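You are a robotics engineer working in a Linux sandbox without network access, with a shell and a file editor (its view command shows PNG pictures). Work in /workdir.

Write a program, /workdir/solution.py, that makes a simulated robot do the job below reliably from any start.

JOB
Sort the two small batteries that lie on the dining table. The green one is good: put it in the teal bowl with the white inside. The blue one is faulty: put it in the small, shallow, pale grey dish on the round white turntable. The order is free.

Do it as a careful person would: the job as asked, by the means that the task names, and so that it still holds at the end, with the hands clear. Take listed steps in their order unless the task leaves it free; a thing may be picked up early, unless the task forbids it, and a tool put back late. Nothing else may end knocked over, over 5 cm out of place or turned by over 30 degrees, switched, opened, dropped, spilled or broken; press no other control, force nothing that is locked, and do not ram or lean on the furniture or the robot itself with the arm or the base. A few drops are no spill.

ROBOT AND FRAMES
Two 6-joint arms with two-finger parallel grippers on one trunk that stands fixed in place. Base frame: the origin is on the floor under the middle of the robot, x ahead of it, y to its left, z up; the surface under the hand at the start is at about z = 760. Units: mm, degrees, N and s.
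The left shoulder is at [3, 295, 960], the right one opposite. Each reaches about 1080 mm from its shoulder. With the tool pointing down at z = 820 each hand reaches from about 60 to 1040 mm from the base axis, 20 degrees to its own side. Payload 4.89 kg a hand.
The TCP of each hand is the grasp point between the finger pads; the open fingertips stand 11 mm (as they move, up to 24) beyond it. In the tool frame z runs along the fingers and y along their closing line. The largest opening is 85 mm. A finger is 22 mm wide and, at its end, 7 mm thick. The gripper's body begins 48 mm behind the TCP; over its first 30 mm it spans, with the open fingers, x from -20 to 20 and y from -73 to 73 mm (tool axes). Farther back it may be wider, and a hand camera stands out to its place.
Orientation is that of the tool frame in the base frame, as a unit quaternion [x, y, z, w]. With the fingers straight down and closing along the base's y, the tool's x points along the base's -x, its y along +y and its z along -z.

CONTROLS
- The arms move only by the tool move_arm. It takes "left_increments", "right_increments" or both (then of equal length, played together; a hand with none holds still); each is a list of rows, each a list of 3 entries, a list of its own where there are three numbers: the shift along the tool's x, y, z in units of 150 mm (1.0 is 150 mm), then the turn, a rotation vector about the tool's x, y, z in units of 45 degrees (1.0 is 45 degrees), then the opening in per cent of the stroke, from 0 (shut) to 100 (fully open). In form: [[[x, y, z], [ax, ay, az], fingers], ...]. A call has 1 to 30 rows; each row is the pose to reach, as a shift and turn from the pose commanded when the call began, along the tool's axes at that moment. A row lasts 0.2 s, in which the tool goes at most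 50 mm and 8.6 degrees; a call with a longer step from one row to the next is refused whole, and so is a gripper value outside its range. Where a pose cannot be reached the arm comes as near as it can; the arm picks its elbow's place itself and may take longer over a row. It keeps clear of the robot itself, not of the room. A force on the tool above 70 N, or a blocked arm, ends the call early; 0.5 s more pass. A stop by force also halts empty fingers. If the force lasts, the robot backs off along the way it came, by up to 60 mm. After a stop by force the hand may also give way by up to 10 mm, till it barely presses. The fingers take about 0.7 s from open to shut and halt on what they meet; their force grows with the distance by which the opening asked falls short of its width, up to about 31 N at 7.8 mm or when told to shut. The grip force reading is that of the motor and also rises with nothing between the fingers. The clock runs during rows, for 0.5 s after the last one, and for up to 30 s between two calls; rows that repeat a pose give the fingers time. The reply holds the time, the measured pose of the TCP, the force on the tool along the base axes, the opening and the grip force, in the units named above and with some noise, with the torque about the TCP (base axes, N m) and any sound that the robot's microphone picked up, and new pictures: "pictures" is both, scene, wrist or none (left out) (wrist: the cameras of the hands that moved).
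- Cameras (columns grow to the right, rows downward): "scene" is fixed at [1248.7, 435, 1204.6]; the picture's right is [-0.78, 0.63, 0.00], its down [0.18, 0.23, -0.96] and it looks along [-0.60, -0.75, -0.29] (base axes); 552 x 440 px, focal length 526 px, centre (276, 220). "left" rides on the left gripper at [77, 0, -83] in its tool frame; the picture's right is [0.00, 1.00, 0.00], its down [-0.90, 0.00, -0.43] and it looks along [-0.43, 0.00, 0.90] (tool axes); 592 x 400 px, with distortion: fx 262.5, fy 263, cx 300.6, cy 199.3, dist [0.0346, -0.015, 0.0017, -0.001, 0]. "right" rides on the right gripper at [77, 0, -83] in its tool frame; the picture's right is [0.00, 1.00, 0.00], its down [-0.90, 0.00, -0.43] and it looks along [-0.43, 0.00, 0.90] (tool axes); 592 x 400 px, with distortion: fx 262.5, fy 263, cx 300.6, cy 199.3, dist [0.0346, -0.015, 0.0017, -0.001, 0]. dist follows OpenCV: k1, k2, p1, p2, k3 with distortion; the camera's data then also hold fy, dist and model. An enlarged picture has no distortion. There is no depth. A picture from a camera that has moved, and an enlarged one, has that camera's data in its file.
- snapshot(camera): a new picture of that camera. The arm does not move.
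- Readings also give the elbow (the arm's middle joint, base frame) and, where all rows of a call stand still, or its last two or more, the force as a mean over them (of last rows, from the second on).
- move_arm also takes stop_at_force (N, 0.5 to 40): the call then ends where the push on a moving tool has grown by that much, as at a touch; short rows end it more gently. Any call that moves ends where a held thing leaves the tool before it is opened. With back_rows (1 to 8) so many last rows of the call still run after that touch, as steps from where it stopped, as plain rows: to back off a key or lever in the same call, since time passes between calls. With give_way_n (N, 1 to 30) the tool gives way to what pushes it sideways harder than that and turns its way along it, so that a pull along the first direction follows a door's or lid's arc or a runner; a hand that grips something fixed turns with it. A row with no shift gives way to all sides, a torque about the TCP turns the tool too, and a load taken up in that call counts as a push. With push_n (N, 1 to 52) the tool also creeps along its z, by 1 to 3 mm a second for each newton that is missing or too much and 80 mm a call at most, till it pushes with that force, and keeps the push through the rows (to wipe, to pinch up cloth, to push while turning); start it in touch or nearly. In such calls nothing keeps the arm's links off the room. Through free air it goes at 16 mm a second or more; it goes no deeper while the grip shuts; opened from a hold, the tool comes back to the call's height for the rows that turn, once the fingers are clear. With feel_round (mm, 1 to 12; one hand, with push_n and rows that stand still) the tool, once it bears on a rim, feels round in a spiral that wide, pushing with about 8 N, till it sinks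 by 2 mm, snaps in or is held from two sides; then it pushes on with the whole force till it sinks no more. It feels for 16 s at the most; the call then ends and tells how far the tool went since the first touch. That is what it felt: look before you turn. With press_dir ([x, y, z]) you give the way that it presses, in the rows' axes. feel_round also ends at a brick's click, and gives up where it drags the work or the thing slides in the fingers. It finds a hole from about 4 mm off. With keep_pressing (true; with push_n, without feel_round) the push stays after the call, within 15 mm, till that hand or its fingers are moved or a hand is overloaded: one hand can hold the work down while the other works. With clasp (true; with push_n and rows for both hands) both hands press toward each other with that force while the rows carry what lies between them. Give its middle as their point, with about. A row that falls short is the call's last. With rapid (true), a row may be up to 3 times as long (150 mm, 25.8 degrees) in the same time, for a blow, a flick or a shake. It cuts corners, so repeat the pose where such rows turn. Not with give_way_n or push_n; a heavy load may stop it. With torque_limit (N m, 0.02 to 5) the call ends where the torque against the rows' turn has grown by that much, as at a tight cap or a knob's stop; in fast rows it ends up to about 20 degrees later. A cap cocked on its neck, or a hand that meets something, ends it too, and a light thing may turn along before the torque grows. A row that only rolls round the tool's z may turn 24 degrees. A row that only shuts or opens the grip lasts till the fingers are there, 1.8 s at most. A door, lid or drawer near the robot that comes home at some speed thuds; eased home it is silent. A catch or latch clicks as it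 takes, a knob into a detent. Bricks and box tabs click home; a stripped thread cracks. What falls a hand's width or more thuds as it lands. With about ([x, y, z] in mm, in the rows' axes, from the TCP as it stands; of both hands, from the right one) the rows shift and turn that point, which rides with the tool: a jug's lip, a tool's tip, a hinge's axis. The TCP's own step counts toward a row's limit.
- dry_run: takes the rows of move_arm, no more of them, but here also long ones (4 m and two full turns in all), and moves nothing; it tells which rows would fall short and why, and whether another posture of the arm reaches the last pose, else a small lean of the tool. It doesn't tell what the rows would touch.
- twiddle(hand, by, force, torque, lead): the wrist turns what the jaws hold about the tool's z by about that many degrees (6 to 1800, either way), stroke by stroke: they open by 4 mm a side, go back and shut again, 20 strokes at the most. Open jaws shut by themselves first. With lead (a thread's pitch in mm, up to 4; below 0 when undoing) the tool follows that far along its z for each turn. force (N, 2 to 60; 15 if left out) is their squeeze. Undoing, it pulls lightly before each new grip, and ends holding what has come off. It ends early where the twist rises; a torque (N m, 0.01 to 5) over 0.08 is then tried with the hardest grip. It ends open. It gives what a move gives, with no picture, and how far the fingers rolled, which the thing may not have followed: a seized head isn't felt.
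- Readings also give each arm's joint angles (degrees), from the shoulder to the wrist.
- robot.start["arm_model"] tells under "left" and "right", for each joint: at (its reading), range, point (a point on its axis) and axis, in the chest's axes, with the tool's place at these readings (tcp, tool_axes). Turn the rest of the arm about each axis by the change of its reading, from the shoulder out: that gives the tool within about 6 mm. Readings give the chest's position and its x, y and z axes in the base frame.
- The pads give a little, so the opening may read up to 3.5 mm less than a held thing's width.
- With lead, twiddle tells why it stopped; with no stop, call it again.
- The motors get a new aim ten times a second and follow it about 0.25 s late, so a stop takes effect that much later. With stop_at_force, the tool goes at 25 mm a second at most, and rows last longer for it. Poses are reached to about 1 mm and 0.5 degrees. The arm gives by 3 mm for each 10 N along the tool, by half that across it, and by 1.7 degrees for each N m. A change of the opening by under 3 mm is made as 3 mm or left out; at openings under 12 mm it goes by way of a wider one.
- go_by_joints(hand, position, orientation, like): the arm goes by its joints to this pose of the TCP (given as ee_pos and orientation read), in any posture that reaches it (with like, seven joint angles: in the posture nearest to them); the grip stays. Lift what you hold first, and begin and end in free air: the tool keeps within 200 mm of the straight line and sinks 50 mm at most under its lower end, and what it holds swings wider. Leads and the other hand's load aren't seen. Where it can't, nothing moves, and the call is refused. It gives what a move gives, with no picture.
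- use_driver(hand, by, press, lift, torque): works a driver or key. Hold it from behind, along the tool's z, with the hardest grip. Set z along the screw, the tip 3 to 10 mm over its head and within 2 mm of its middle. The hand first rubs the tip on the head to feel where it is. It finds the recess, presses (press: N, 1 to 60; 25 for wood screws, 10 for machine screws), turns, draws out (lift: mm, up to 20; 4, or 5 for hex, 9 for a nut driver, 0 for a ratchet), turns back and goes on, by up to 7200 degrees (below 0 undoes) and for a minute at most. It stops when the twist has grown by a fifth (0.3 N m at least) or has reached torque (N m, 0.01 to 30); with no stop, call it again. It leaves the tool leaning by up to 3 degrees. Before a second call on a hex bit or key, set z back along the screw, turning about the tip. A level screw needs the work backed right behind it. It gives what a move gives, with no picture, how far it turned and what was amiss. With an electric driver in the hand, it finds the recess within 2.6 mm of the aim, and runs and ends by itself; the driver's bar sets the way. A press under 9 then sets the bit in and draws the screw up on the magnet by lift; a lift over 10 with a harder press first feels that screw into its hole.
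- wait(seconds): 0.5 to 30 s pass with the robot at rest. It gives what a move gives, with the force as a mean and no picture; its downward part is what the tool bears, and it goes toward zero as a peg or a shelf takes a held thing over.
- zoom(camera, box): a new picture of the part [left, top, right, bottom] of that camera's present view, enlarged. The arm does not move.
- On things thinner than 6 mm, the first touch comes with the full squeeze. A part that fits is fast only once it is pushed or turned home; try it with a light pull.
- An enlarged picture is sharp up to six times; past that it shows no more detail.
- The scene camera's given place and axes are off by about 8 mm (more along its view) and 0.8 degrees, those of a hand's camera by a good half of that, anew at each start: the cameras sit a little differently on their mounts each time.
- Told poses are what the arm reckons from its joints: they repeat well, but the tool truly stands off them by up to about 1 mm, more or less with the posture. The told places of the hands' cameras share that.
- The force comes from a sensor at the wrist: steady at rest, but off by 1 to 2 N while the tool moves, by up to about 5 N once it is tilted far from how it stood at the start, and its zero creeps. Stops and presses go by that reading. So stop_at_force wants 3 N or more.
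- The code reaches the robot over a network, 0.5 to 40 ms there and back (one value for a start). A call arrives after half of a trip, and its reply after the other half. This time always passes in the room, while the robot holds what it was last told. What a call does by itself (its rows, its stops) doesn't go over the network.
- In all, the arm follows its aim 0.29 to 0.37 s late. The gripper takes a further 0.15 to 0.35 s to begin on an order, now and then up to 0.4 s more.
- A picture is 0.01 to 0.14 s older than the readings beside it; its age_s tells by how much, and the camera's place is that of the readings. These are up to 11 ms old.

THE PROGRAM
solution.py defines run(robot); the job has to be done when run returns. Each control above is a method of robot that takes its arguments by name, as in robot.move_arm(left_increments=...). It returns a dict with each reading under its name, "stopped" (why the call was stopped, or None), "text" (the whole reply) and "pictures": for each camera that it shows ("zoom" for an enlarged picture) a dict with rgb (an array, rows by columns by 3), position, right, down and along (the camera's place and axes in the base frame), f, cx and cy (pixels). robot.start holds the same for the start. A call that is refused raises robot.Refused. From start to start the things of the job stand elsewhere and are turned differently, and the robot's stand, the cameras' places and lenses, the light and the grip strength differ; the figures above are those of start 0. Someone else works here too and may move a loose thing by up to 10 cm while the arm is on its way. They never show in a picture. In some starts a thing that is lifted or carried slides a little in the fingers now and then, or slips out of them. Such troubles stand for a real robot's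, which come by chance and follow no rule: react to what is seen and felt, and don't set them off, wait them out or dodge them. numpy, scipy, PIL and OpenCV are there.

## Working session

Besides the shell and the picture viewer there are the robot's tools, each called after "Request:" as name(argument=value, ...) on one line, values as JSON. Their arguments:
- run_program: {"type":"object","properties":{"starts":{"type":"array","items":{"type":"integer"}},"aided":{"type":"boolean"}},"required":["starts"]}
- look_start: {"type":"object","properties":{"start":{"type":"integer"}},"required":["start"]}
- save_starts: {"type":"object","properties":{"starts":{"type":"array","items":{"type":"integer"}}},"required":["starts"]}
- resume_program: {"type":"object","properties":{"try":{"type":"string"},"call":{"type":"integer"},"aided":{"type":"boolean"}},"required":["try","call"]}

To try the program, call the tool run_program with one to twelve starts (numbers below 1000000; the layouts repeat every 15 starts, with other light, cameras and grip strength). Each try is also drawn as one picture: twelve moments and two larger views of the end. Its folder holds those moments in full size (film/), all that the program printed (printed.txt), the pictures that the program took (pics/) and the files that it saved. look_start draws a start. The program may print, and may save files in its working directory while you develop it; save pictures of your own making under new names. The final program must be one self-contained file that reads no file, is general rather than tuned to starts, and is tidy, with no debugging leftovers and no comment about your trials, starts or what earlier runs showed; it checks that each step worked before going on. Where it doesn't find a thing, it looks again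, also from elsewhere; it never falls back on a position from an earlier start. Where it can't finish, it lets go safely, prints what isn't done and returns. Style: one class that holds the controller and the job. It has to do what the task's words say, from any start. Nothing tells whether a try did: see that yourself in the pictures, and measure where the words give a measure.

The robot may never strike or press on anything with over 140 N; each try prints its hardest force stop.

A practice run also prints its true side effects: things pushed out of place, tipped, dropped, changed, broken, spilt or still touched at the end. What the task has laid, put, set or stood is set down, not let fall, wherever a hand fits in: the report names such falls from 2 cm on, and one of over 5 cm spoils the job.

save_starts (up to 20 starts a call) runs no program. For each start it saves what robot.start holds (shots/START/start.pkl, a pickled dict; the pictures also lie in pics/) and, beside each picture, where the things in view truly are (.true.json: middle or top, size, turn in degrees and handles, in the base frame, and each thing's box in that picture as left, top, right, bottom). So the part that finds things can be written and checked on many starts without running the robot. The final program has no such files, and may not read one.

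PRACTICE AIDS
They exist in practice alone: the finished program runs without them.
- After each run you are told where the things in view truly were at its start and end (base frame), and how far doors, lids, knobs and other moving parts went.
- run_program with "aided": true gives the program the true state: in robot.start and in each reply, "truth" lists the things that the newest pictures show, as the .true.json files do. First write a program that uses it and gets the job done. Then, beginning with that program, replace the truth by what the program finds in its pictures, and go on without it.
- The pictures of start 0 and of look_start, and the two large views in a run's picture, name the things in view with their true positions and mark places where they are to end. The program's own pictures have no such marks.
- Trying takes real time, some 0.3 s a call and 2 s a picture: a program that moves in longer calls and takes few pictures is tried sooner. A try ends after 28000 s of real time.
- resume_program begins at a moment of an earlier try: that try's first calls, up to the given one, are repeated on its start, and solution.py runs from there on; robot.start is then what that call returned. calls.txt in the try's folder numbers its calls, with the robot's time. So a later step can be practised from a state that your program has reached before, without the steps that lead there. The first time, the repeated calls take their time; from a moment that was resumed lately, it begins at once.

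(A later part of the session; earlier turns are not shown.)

```bash
cd /workdir && wc -l dev/main.py && cat dev/main.py
```

```text
539 dev/main.py
"""Sorts two batteries: the green one into the teal bowl, the blue one into the dish on the turntable.

The right arm does the work and its hand camera does the looking.
Lengths are in mm and angles in degrees, in the base frame unless said otherwise.
"""
from collections import Counter
from itertools import product
from types import SimpleNamespace

import cv2
import numpy as np
from scipy.ndimage import map_coordinates
from scipy.signal import fftconvolve
from scipy.spatial.transform import Rotation

UP = np.array([0.0, 0.0, 1.0])
TABLE_Z = 760.0
TRAVEL_Z = TABLE_Z + 140        # at this TCP height the hand and its load pass over the tableware
GOALS = {"green": "bowl", "blue": "dish"}

BATTERY_LENGTH, BATTERY_RADIUS, CAP_LENGTH = 49.0, 6.8, 10.0

# Round things: radius and height of the edge that is looked for, and their outline as
# (radius, height) pairs; floor is the height on which a battery rests in or on them.
ROUND_THINGS = {
    "turntable": SimpleNamespace(radius=190, edge=25, floor=34, outline=((190, 20), (190, 32), (188, 44))),
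    "bowl": SimpleNamespace(radius=58.5, edge=61, floor=4, outline=((44, 16), (54, 32), (59, 46), (62, 61))),
    "dish": SimpleNamespace(radius=48, edge=66, floor=38, outline=((37, 46), (45, 56), (50, 66))),
}

REACH = 1080.0
STROKE = 85.0
PAD_HALF_WIDTH = 11.0
BODY_BOX = ((-56, -38, -160), (97, 38, -78))     # the palm and the camera, tool frame
GRIPS = ((False, 38, 0), (False, 28, 6), (True, 68, 30))    # by the ends or not, opening, cost
GRASP_DEPTH = 18.0              # a held battery's middle lies this far beyond the TCP
ROW_SECONDS, ROW_SHIFT, ROW_TURN, MAX_ROWS = 0.2, 150.0, 45.0, 30

# Poses from which the camera surveys the table: x, y, height over the table, lean.
VIEWPOINTS = ((560, -220, 330, 0), (720, -200, 290, 0), (850, -240, 250, 15), (460, -150, 290, 0),
              (620, -370, 330, 0), (700, -40, 330, 0), (810, -360, 290, 10), (830, -90, 290, 15))


class BatterySorter:
    """Finds, picks and sets down the batteries, and checks each step by sight and touch."""

    def __init__(self, robot):
        self.robot = robot
        self.state = robot.start
        self.opening = STROKE               # the right gripper's commanded gap
        self.camera_shift = np.zeros(3)     # the hand camera's mounting error, tool frame
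        self.white = np.ones(3)             # the hand camera's colour cast
        self.seen = {}                      # the latest sighting of each thing
        self.spots = {}                     # where on the table each battery was first seen
        self.misses = Counter()             # how often each kind of grasp has failed
        self.held = None                    # the grasp by which a battery is held
        model = robot.start["arm_model"]["right"]
        self.arm_base = np.add(robot.start["chest position"], model["point"][0])

    # ---------------------------------------------------------------- geometry

    @staticmethod
    def heading(yaw):
        return np.array([np.cos(np.radians(yaw)), np.sin(np.radians(yaw)), 0.0])

    @staticmethod
    def distance(a, b):
        """The level distance between two points."""
        return np.hypot(a[0] - b[0], a[1] - b[1])

    @staticmethod
    def attitude(yaw, lean=0.0):
        """Fingers down and closing across the heading yaw, their tips leaning toward it by lean."""
        return Rotation.from_euler("ZY", [yaw, 180 - lean], degrees=True)

    def bearing(self, point):
        """The heading of a point as seen from the right arm's base."""
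        return np.degrees(np.arctan2(point[1] - self.arm_base[1], point[0] - self.arm_base[0]))

    @staticmethod
    def fingertip(gap):
        """How far the fingertips stand beyond the TCP; they swing on an arc as they close."""
        return np.sqrt(57.0 ** 2 - ((gap - 13) / 2) ** 2) - 32.7

    def finger_boxes(self, gap):
        """Both fingers with their links, as (low corner, high corner) boxes in the tool frame."""
        tip, y = self.fingertip(gap), gap / 2
        boxes = np.array([((-11, y, tip - 8), (11, y + 7, tip)),
                          ((-11, y, tip - 40), (11, y + 14, tip - 8)),
                          ((-14, y, tip - 55), (14, y + 32, tip - 40)),
                          ((-20, 0.6 * y, tip - 75), (20, 0.6 * y + 46, tip - 55)),
                          ((-20, 0, -78), (20, max(67, y + 32), tip - 75))])
        return np.concatenate([boxes, np.sort(boxes * (1, -1, 1), axis=1)])

    # ---------------------------------------------------------------- motion

    def pose(self, hand="right"):
        return (np.array(self.state[f"{hand}_ee_pos"]),
                Rotation.from_quat(self.state[f"{hand}_orientation"]))

    def row(self, position, attitude, hand="right", share=1.0):
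        """The row that takes a hand a share of the way from its present pose to another."""
        here, facing = self.pose(hand)
        shift = facing.inv().apply(position - here) / ROW_SHIFT
        turn = (facing.inv() * attitude).as_rotvec(degrees=True) / ROW_TURN
        gap = self.opening if hand == "right" else STROKE
        return [(share * shift).tolist(), (share * turn).tolist(), 100 * gap / STROKE]

    def move(self, position, attitude=None, speed=160.0, hand="right", **options):
        """Goes in a straight line; tells whether the hand arrived without being stopped."""
        position = np.asarray(position, float)
        attitude = self.pose(hand)[1] if attitude is None else attitude
        for _ in range(10):
            here, facing = self.pose(hand)
            count = int(np.ceil(max(np.linalg.norm(position - here) / (speed * ROW_SECONDS),
                                    np.degrees((facing.inv() * attitude).magnitude()) / 7.5, 1)))
            shares = np.minimum(np.arange(1, count + 2) / count, 1.0)[:MAX_ROWS]
            rows = [self.row(position, attitude, hand, share) for share in shares]
            self.state = self.robot.move_arm(**{f"{hand}_increments": rows}, **options)
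            if self.state["stopped"] or count <= MAX_ROWS:
                break
        return not self.state["stopped"] and np.linalg.norm(self.pose(hand)[0] - position) < 6

    def rise(self, z=TRAVEL_Z):
        x, y, height = self.pose()[0]
        return height > z - 3 or self.move((x, y, z), speed=90)

    def travel(self, position, attitude):
        """Goes to a pose by way of the travel height, feeling its way where it comes down below it."""
        x, y, z = position
        return (self.rise() and self.move((x, y, max(z, TRAVEL_Z)), attitude)
                and (z >= TRAVEL_Z or self.move(position, attitude, speed=25, stop_at_force=5)))

    def touch_down(self, plan):
        """Lowers the hand till it touches something; tells how far above the planned pose, or None."""
        self.move(plan.position + 8 * plan.way, plan.attitude, speed=22, stop_at_force=4)
        self.move(plan.position - 15 * plan.way, plan.attitude, speed=9, stop_at_force=3)
        return self.pose()[0][2] - plan.position[2] if self.state["stopped"] else None

    def set_gap(self, gap):
        self.opening = gap
        self.state = self.robot.move_arm(right_increments=[[[0, 0, 0], [0, 0, 0], 100 * gap / STROKE]])

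    def holding(self):
        """Whether the shut fingers still stand a battery's width (or length) apart."""
        if self.held and abs(self.state["right_finger_gap"] - self.held.width) > 5:
            self.held = None
        return self.held is not None

    def in_reach(self, position, attitude):
        """Whether the hand gets to a pose and to the travel height over it, with some stretch to spare."""
        spare = 8 * self.heading(self.bearing(position))
        over = np.array([position[0], position[1], TRAVEL_Z])
        rows = [self.row(point + spare, attitude) for point in (over, position)]
        return "every row is in reach" in self.robot.dry_run(right_increments=rows)["text"]

    def park_left_arm(self):
        """Takes the idle hand up and to its own side, out of the right arm's way."""
        x, y, z = self.pose("left")[0]
        height = max(z, TABLE_Z + 460)
        return self.move((x, y, height), hand="left") and self.move((480, 330, height), hand="left")

    # ---------------------------------------------------------------- the camera

    def picture(self):
        """A new picture, with its colour measures and a mask of what the hand leaves in view."""
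        view = SimpleNamespace(**self.robot.snapshot(camera="right")["pictures"]["right"])
        tcp, facing = self.pose()
        view.position = view.position + facing.apply(self.camera_shift)
        view.axes = np.array([view.right, view.down, view.along])
        red, green, blue = cv2.split(cv2.GaussianBlur(np.float32(view.rgb / self.white), (0, 0), 0.7) + 8)
        top = np.maximum(np.maximum(red, green), blue)
        view.tint = {"green": (green - np.maximum(red, blue)) / top,
                     "blue": (blue - np.maximum(red, green)) / top,
                     "teal": (np.minimum(green, blue) - red - abs(green - blue)) / top}
        view.chroma = 1 - np.minimum(np.minimum(red, green), blue) / top
        view.light = np.log(top)
        hidden = np.zeros(top.shape, np.uint8)
        for box in self.finger_boxes(self.state["right_finger_gap"]):
            corners = tcp + facing.apply(list(product(*box.T)))
            outline = cv2.convexHull(np.int32(self.project(view, corners, distort=False)).T.copy())
            cv2.fillConvexPoly(hidden, outline, 1)
        hidden[[0, -1]] = hidden[:, [0, -1]] = 1
        view.clear = np.float32(cv2.dilate(hidden, np.ones((7, 7))) == 0)
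        return view

    @staticmethod
    def project(view, points, distort=True):
        """The columns and rows at which points appear."""
        x, y, depth = np.moveaxis((points - view.position) @ view.axes.T, -1, 0)
        x, y = x / np.maximum(depth, 1), y / np.maximum(depth, 1)
        if distort:
            k1, k2, p1, p2, k3 = view.dist
            r2 = np.minimum(x * x + y * y, 2.5)
            gain = 1 + r2 * (k1 + r2 * (k2 + r2 * k3)) + 2 * (p1 * y + p2 * x).clip(-0.1, 0.1)
            x, y = x * gain + p2 * r2, y * gain + p1 * r2
        return view.cx + view.f * x, view.cy + view.fy * y

    @staticmethod
    def unproject(view, pixels, z):
        """The points at height z that the pixels (column, row) show."""
        matrix = np.array([[view.f, 0, view.cx], [0, view.fy, view.cy], [0, 0, 1]])
        flat = cv2.undistortPoints(np.float64(pixels).reshape(-1, 1, 2), matrix, view.dist)[:, 0]
        rays = np.column_stack([flat, np.ones(len(flat))]) @ view.axes
        return view.position + rays * (z - view.position[2]) / np.minimum(rays[:, 2:], -0.05)

    def sample(self, view, image, points):
        columns, rows = self.project(view, points)
        return map_coordinates(image, [rows, columns], order=1, mode="nearest")

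    def calibrate_camera(self):
        """Finds the camera's mounting error from where the dark finger pads show against the table,
        and its colour cast from their grey edges; tells whether the pads were made out."""
        view = self.picture()
        tcp, facing = self.pose()
        gap = self.state["right_finger_gap"]
        y, z = gap / 2, self.fingertip(gap) - 2.5

        def on_both_pads(start, end):
            line = np.linspace(start, end, 8)
            return np.concatenate([line, line * (1, -1, 1)])

        edges = (((11, y + 1, z), (11, y + 6, z), (0, 0, 1)),
                 ((9, y, z), (-9, y, z), (0, 0, 1.5)),
                 ((-11, y, z - 3), (-11, y, z - 25), (-1.5, 0, 0)))
        points = np.concatenate([on_both_pads(start, end) for start, end, _ in edges])
        outward = np.repeat([normal for _, _, normal in edges], 16, axis=0)
        shifts = np.array(list(product(range(-11, 12), repeat=3)), float)
        origins = tcp - facing.apply(shifts)
        outside, inside = (self.sample(view, view.light, origins[:, None] + facing.apply(points + sign * outward))
                           for sign in (1, -1))
        contrast = (outside - inside).clip(-1, 1).mean(axis=1)
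        best = contrast.argmax()
        if contrast[best] < 0.25:
            return False
        grey = origins[best] + facing.apply(on_both_pads((11, y + 3.5, z - 3), (11, y + 3.5, z - 25)))
        white = np.median([self.sample(view, np.float32(layer), grey) for layer in cv2.split(view.rgb)], axis=1)
        self.camera_shift, self.white = shifts[best], (white / white.mean()).clip(0.8, 1.2)
        return True

    # ---------------------------------------------------------------- finding things

    def find_round(self, view, name):
        """Finds a round thing by the share of its rim that shows as a circular edge in a map from above."""
        shape = ROUND_THINGS[name]
        cell = shape.radius / 36
        x, y = np.mgrid[300:1400:cell, -750:250:cell]
        columns, rows = np.float32(self.project(view, np.dstack([x, y, np.full_like(x, TABLE_Z + shape.edge)])))

        def mapped(image):
            return cv2.remap(np.float32(image), columns, rows, cv2.INTER_LINEAR)

        grey, clear = mapped(view.chroma < 0.3), mapped(view.clear)
        level = mapped({"turntable": view.chroma, "bowl": view.tint["teal"], "dish": view.light}[name])
        level = cv2.GaussianBlur(level, (0, 0), 0.7)
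        along_x, along_y = np.gradient(level)
        slope = along_x + 1j * along_y
        if name == "turntable":     # white against wood
            strength = abs(slope) / 0.05
        elif name == "bowl":        # a teal band
            strength = abs(slope) / 0.04 * cv2.dilate(np.uint8(level > 0.06), np.ones((5, 5)))
        else:                       # a thin dark line on white
            depth = cv2.morphologyEx(level, cv2.MORPH_BLACKHAT, cv2.getStructuringElement(cv2.MORPH_ELLIPSE, (7, 7)))
            strength = cv2.dilate(depth, np.ones((3, 3))) / 0.04 * grey
        across = cv2.GaussianBlur(np.dstack([(slope ** 2).real, (slope ** 2).imag]), (0, 0), 1.0) @ (1, 1j)
        edges = np.exp(1j * np.angle(across)) * np.minimum(strength, 1) * clear

        offset = np.add.outer(np.arange(-42, 43), 1j * np.arange(-42, 43))
        ring = np.exp(-0.5 * ((abs(offset) - 36) / 1.3) ** 2)
        ring /= ring.sum()
        votes = fftconvolve(edges, ring * np.exp(-2j * np.angle(offset)), "same").real
        score = votes / np.maximum(fftconvolve(clear, ring, "same"), 0.5)
        disc = np.float32(abs(offset) < 32)
        pale = fftconvolve(clear * grey, disc, "same") / np.maximum(fftconvolve(clear, disc, "same"), 200)
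        score[pale < 0.6] = 0
        if name == "dish":
            score[self.distance((x, y), self.seen["turntable"].centre) > 165] = 0
        elif name == "bowl":
            score[self.distance((x, y), self.arm_base) > REACH] = 0
        best = np.unravel_index(score.argmax(), score.shape)
        self.dbg = score, best
        if score[best] < 0.55:
            return None
        return SimpleNamespace(centre=np.array([x[best], y[best], TABLE_Z + shape.floor + BATTERY_RADIUS]))

    def support(self, view, pixel):
        """On what a battery that shows at a pixel lies, and the height of its axis there."""
        for name in ("bowl", "dish", "turntable"):
            if name in self.seen:
                shape, centre = ROUND_THINGS[name], self.seen[name].centre
                levels = (centre[2], TABLE_Z + shape.edge)
                if all(self.distance(self.unproject(view, pixel, z)[0], centre) < shape.radius for z in levels):
                    return name, centre[2]
        return "table", TABLE_Z + BATTERY_RADIUS

    def find_battery(self, view, colour, whole=True):
        """Finds the patch of a colour that has a battery's size and shape (and is wholly in view)."""
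        tint = view.tint[colour]
        found = []
        for threshold in (0.15, 0.3):
            mask = cv2.morphologyEx(np.uint8(tint > threshold), cv2.MORPH_CLOSE, np.ones((3, 3)))
            for outline in cv2.findContours(mask, cv2.RETR_EXTERNAL, cv2.CHAIN_APPROX_NONE)[0]:
                if cv2.contourArea(outline) < 30:
                    continue
                patch = cv2.drawContours(np.zeros_like(mask), [outline], 0, 1, cv2.FILLED)
                border = cv2.dilate(patch, np.ones((7, 7))) > cv2.dilate(patch, np.ones((3, 3)))
                if np.median(tint[patch > 0]) < max(0.22, np.median(tint[border]) + 0.15):
                    continue
                if whole and view.clear[border].mean() < 0.95:
                    continue
                battery = self.measure_battery(view, outline[:, 0])
                if battery:
                    found.append(battery)
            if found:
                break
        return min(found, key=lambda battery: battery.misfit, default=None)

    def measure_battery(self, view, outline):
        """The pose of the battery whose coloured sleeve has this outline, or None if it can't be one."""
        support, z = self.support(view, outline.mean(axis=0))
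        points = np.float32(self.unproject(view, outline, z)[:, :2])
        moments = cv2.moments(points)
        yaw = np.degrees(np.arctan2(2 * moments["mu11"], moments["mu20"] - moments["mu02"])) / 2
        axis, side = self.heading(yaw), self.heading(yaw + 90)
        centre = np.array([moments["m10"] / moments["m00"], moments["m01"] / moments["m00"], z])
        length = np.ptp(points @ axis[:2])
        width = moments["m00"] / length
        slant = (centre - view.position) / (view.position[2] - z)
        sleeve = BATTERY_LENGTH - CAP_LENGTH + 1.2 * BATTERY_RADIUS * abs(slant @ axis)
        girth = 1.8 * BATTERY_RADIUS * np.hypot(1, slant @ side)
        misfit = max(abs(length / sleeve - 1), 0.7 * abs(width / girth - 1))
        if misfit > 0.27 or self.distance(centre, self.arm_base) > REACH:
            return None
        # The metal cap lies beyond the sleeve's greyer end.
        cap = np.array([(length / 2 + a) * axis + b * side for a in (2, 4, 6) for b in (-3, 0, 3)])
        greyer = self.sample(view, view.chroma, centre - cap).mean() - self.sample(view, view.chroma, centre + cap).mean()
        if abs(greyer) > 0.1:
            centre += np.sign(greyer) * axis * CAP_LENGTH / 2
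        return SimpleNamespace(centre=centre, yaw=yaw, support=support, misfit=misfit)

    def look(self, whole=True):
        """Takes a picture, notes where things are in it, and returns the names of those it shows."""
        view = self.picture()
        names = set()
        for name in (*ROUND_THINGS, *GOALS):
            if name in GOALS:
                thing = self.find_battery(view, name, whole)
            elif name == "turntable" and name in self.seen or name == "dish" and "turntable" not in self.seen:
                continue
            else:
                thing = self.find_round(view, name)
            if thing:
                names.add(name)
                self.seen[name] = thing
                if name in GOALS and thing.support == "table":
                    self.spots.setdefault(name, thing.centre)
        return names

    def vantage(self, point):
        """A pose from which the camera sees a point and a hand's width all round it."""
        yaw, distance = self.bearing(point), self.distance(point, self.arm_base)
        x, y, _ = self.arm_base + min(distance, 830) * self.heading(yaw)
        return (x, y, TABLE_Z + 220), self.attitude(yaw, np.clip((distance - 800) / 10, 0, 20))

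    def locate(self, name):
        """Looks for a thing where it was last, then from all over the table; tells whether it is seen."""
        poses = [self.vantage(self.seen[name].centre)] if name in self.seen else []
        poses += [((x, y, TABLE_Z + height), self.attitude(0, lean)) for x, y, height, lean in VIEWPOINTS]
        return any(self.travel(*pose) and name in self.look() for pose in poses)

    # ---------------------------------------------------------------- planning

    def obstacles(self, colour):
        """Points on the things that the hand has to keep off while it handles a battery."""
        points = [np.array([[0.0, 0.0, 0.0]])]
        for name, thing in self.seen.items():
            if name in ROUND_THINGS:
                for radius, height in ROUND_THINGS[name].outline:
                    angles = np.arange(0, 2 * np.pi, 4 / radius)
                    points.append(np.column_stack([thing.centre[0] + radius * np.cos(angles),
                                                   thing.centre[1] + radius * np.sin(angles),
                                                   np.full_like(angles, TABLE_Z + height)]))
            elif name != colour:
                points.append([thing.centre + a * self.heading(thing.yaw) + b * self.heading(thing.yaw + 90)
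                               for a in np.linspace(-25, 25, 11) for b in (-6, 6)])
        return np.concatenate(points)

    def clearance(self, plan, points):
        """The least distance between the points and the hand on its way in; negative where they overlap."""
        boxes = np.concatenate([self.finger_boxes(plan.gap), [BODY_BOX]])
        near = points[np.linalg.norm(points - plan.position, axis=1) < 180]
        local = plan.attitude.inv().apply(np.concatenate([near - plan.position - back * plan.way
                                                          for back in (0, 12, 24, 40)]))[:, None]
        outside = np.maximum(boxes[:, 0] - local, local - boxes[:, 1])
        return (np.linalg.norm(outside.clip(0), axis=2) + outside.max(axis=2).clip(max=0)).min(initial=100)

    def choose(self, plans, colour):
        """The plan within reach that costs least, counting what it lacks in clearance."""
        points = self.obstacles(colour)
        plans.sort(key=lambda plan: plan.cost + 6 * max(0, 6 - self.clearance(plan, points)))
        return next((plan for plan in plans if self.in_reach(plan.position, plan.attitude)), None)

    def plan_grasp(self, colour):
        """How to take a battery: upright and by its sides if there is room, else leaning or by its ends."""
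        battery = self.seen[colour]
        bearing = self.bearing(battery.centre)
        plans = []
        for (by_ends, gap, cost), lean, flip in product(GRIPS, (0, 12, -12, 24, -24, 36, -36), (0, 180)):
            twist = (battery.yaw + 90 * by_ends + flip - bearing + 180) % 360 - 180
            if abs(twist) > 130:
                continue
            attitude = self.attitude(bearing + twist, lean)
            grip = np.array([lean / 5, 0, GRASP_DEPTH])
            position = battery.centre - attitude.apply(grip)
            lowest = attitude.apply((np.sign(lean) * PAD_HALF_WIDTH, 0, self.fingertip(gap)))[2]
            position[2] = battery.centre[2] - BATTERY_RADIUS - lowest
            kind = (colour, gap, lean)
            plans.append(SimpleNamespace(
                position=position, attitude=attitude, way=-attitude.apply(UP), standoff=60 + abs(lean) / 2,
                gap=gap, width=BATTERY_LENGTH if by_ends else 2 * BATTERY_RADIUS, by_ends=by_ends,
                grip=grip, lean=lean, kind=kind, cost=cost + abs(lean) + abs(twist) / 20 + 20 * self.misses[kind]))
        return self.choose(plans, colour)

    def plan_release(self, colour, centre, standoff):
        """How to set the held battery down at a point, as nearly level as the arm's reach allows."""
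        held = self.held
        plans = []
        for lean, twist in product(range(-24, 49, 4), (0, 45, -45, 90, -90)):
            attitude = self.attitude(self.bearing(centre) + twist, lean)
            tilt = 0 if held.by_ends else abs(lean - held.lean)
            position = centre - attitude.apply(held.grip) + UP * np.sin(np.radians(tilt)) * BATTERY_LENGTH * 0.43
            plans.append(SimpleNamespace(position=position, attitude=attitude, way=UP, standoff=standoff,
                                         gap=held.width + 12, cost=tilt + abs(lean) / 2 + abs(twist) / 2))
        return self.choose(plans, colour)

    # ---------------------------------------------------------------- the job

    def shifted(self, name, before, tolerance):
        """Whether the latest sighting of a thing differs from an earlier one."""
        now = self.seen[name]
        turn = abs((now.yaw - before.yaw + 90) % 180 - 90) if name in GOALS else 0
        return self.distance(now.centre, before.centre) > tolerance or turn > 2 * tolerance

    def close_in(self, name, make_plan):
        """Brings the hand close over a thing, following it if it gets moved; returns the plan or None."""
        for _ in range(4):
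            before, plan = self.seen[name], make_plan()
            if plan is None:
                return None
            if self.held is None:
                self.opening = plan.gap
            if not self.travel(plan.position + plan.standoff * plan.way, plan.attitude) or name not in self.look():
                return None
            if not self.shifted(name, before, 6):
                plan.position += self.seen[name].centre - before.centre
                self.move(plan.position + plan.standoff * plan.way, plan.attitude)
                return plan
        return None

    def pick(self, colour):
        """Grasps a battery and lifts it; tells whether it is in the hand."""
        grasp = self.close_in(colour, lambda: self.plan_grasp(colour))
        if grasp is None:
            return False
        before = self.seen[colour]
        if self.touch_down(grasp) is not None:
            swing = self.fingertip(grasp.width) - self.fingertip(grasp.gap)
            self.move(self.pose()[0] + (swing + 0.5) * UP)
            self.look(whole=False)
            if not self.shifted(colour, before, 8):
                self.held = grasp
                self.set_gap(0)
                if not self.holding():
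                    self.misses[grasp.kind] += 1
                    self.set_gap(grasp.gap)
        self.move(grasp.position + grasp.standoff * grasp.way, speed=60)
        return self.holding()

    def set_down(self, plan, goal=None):
        """Lowers the held battery till it touches, and lets go if that is where it should be."""
        before = self.seen.get(goal)
        height = self.touch_down(plan)
        arrived = height is not None and height < 14 and self.holding()
        if arrived and goal:
            arrived = goal in self.look() and not self.shifted(goal, before, 15)
        if arrived:
            self.set_gap(plan.gap)
            self.held = None
        self.move(plan.position + plan.standoff * plan.way, speed=60)
        return arrived

    def set_aside(self, colour):
        """Lays the held battery on the freest of the spots where a battery lay at first."""
        points = self.obstacles(colour)
        for spot in sorted(self.spots.values(), key=lambda spot: -self.distance(points.T, spot).min()):
            plan = self.holding() and self.plan_release(colour, spot, 50)
            if plan and self.travel(plan.position + plan.standoff * plan.way, plan.attitude):
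                self.set_down(plan)

    def deliver(self, colour):
        """Carries the held battery to its goal and sets it down there, or else back on the table."""
        goal = GOALS[colour]
        depth = ROUND_THINGS[goal].edge - ROUND_THINGS[goal].floor
        for attempt in range(3):
            if not self.holding() or self.held.by_ends or attempt and not self.locate(goal):
                break
            plan = self.close_in(goal, lambda: self.plan_release(colour, self.seen[goal].centre, depth + 12))
            if plan:
                self.set_down(plan, goal)
        self.set_aside(colour)
        self.seen[colour].centre = self.pose()[0]

    def sort(self, colour):
        """Gets one battery into its goal; tells whether it has been seen lying there."""
        goal = GOALS[colour]
        if goal not in self.seen and not self.locate(goal):
            return False
        for _ in range(8):
            if self.holding() or not self.locate(colour):
                return False
            if self.seen[colour].support == goal:
                return True
            if self.pick(colour):
                self.deliver(colour)
        return False

    def run(self):
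        self.park_left_arm()
        for x, y, height, lean in VIEWPOINTS:
            if self.travel((x, y, TABLE_Z + height), self.attitude(0, lean)) and self.calibrate_camera():
                break
        self.look()
        done = {colour: self.sort(colour) for colour in GOALS}
        done["green"] = self.sort("green")
        print(done)


def run(robot):
    BatterySorter(robot).run()
```

```bash
cd /workdir && cat dev/hook.py && ls runs
```

```text
# ======== development hook
import pickle as _pk
class _Spy:
    def __init__(s,robot):
        s._r=robot; s.start=robot.start; s.Refused=robot.Refused; s.log=[]; s.f=open('trace.txt','w'); s.st=robot.start; s.owner=None; s.n=0
    def w(s,*a): print(*a,file=s.f); s.f.flush()
    def tr(s,r):
        return ' '.join('%s%s/%d/%d'%(t['name'][:2],[int(c) for c in t['centre']],t['yaw'],t['tilt']) for t in r.get('truth',[]) if t['name'] in('rechargeable battery','bowl','trinket dish'))
    def chain(s):
        import sys
        f=sys._getframe(2); out=[]
        while f and f.f_code.co_name!='run':
            if not f.f_code.co_name.startswith('<'): out.append(f.f_code.co_name)
            f=f.f_back
        return '.'.join(n for n in out[::-1] if n not in('sort','move','look','picture','spy_look'))
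    def move_arm(s,**k):
        r=s._r.move_arm(**k); s.st=r; s.n+=1
        s.w(s.n,'%.1f'%r['clock'],s.chain(),r['right_ee_pos'],'gap',r['right_finger_gap'],'F',r['right_contact_force'],(r['stopped'] or '')[:110].replace('the force on the tool changed by as much as was asked; the commanded pose now lies on the row','TOUCH'), r.get('sound',''), '|'.join(l for l in r['text'].split('\n') if 'sound' in l or 'heard' in l))
        return r
    def dry_run(s,**k): s.n+=1; return s._r.dry_run(**k)
    def wait(s,**k): s.n+=1; s.st=s._r.wait(**k); s.w(s.n,'wait'); return s.st
    def snapshot(s,camera):
        r=s._r.snapshot(camera=camera); s.n+=1; s.last=r
        s.log.append(dict(tag=s.chain(),n=s.n,pic=r['pictures'][camera],truth=r.get('truth',[]),st={k:v for k,v in s.st.items() if k not in('pictures','text','truth')}))
        return r
class _Dev(BatterySorter):
    def look(s,*a,**k):
        names=BatterySorter.look(s,*a,**k)
        s.robot.w('    look',len(s.robot.log)-1,' '.join('%s%s%s'%(n,np.round(s.seen[n].centre).astype(int).tolist(),'/%d/%s'%(s.seen[n].yaw,s.seen[n].support) if n in GOALS else '') for n in sorted(names)),'|| TRUE',s.robot.tr(s.robot.last))
        return names
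    def choose(s,plans,colour):
        p=BatterySorter.choose(s,plans,colour)
        s.robot.w('    plan',p and (np.round(p.position).tolist(),np.round(p.attitude.as_euler('ZYX',degrees=True)).tolist(),p.gap,round(float(s.clearance(p,s.obstacles(colour))),1)))
        return p
def run(robot):
    spy=_Spy(robot); job=_Dev(spy)
    try: job.run()
    finally:
        spy.w('cal',job.camera_shift,job.white); _pk.dump(spy.log,open('log.pkl','wb'))
002_start10
003_start8
004_start0
004_start1
004_start10
004_start13
004_start2
004_start4
004_start5
004_start6
005_start11
005_start12
005_start14
005_start17
005_start3
005_start7
005_start8
005_start9
```

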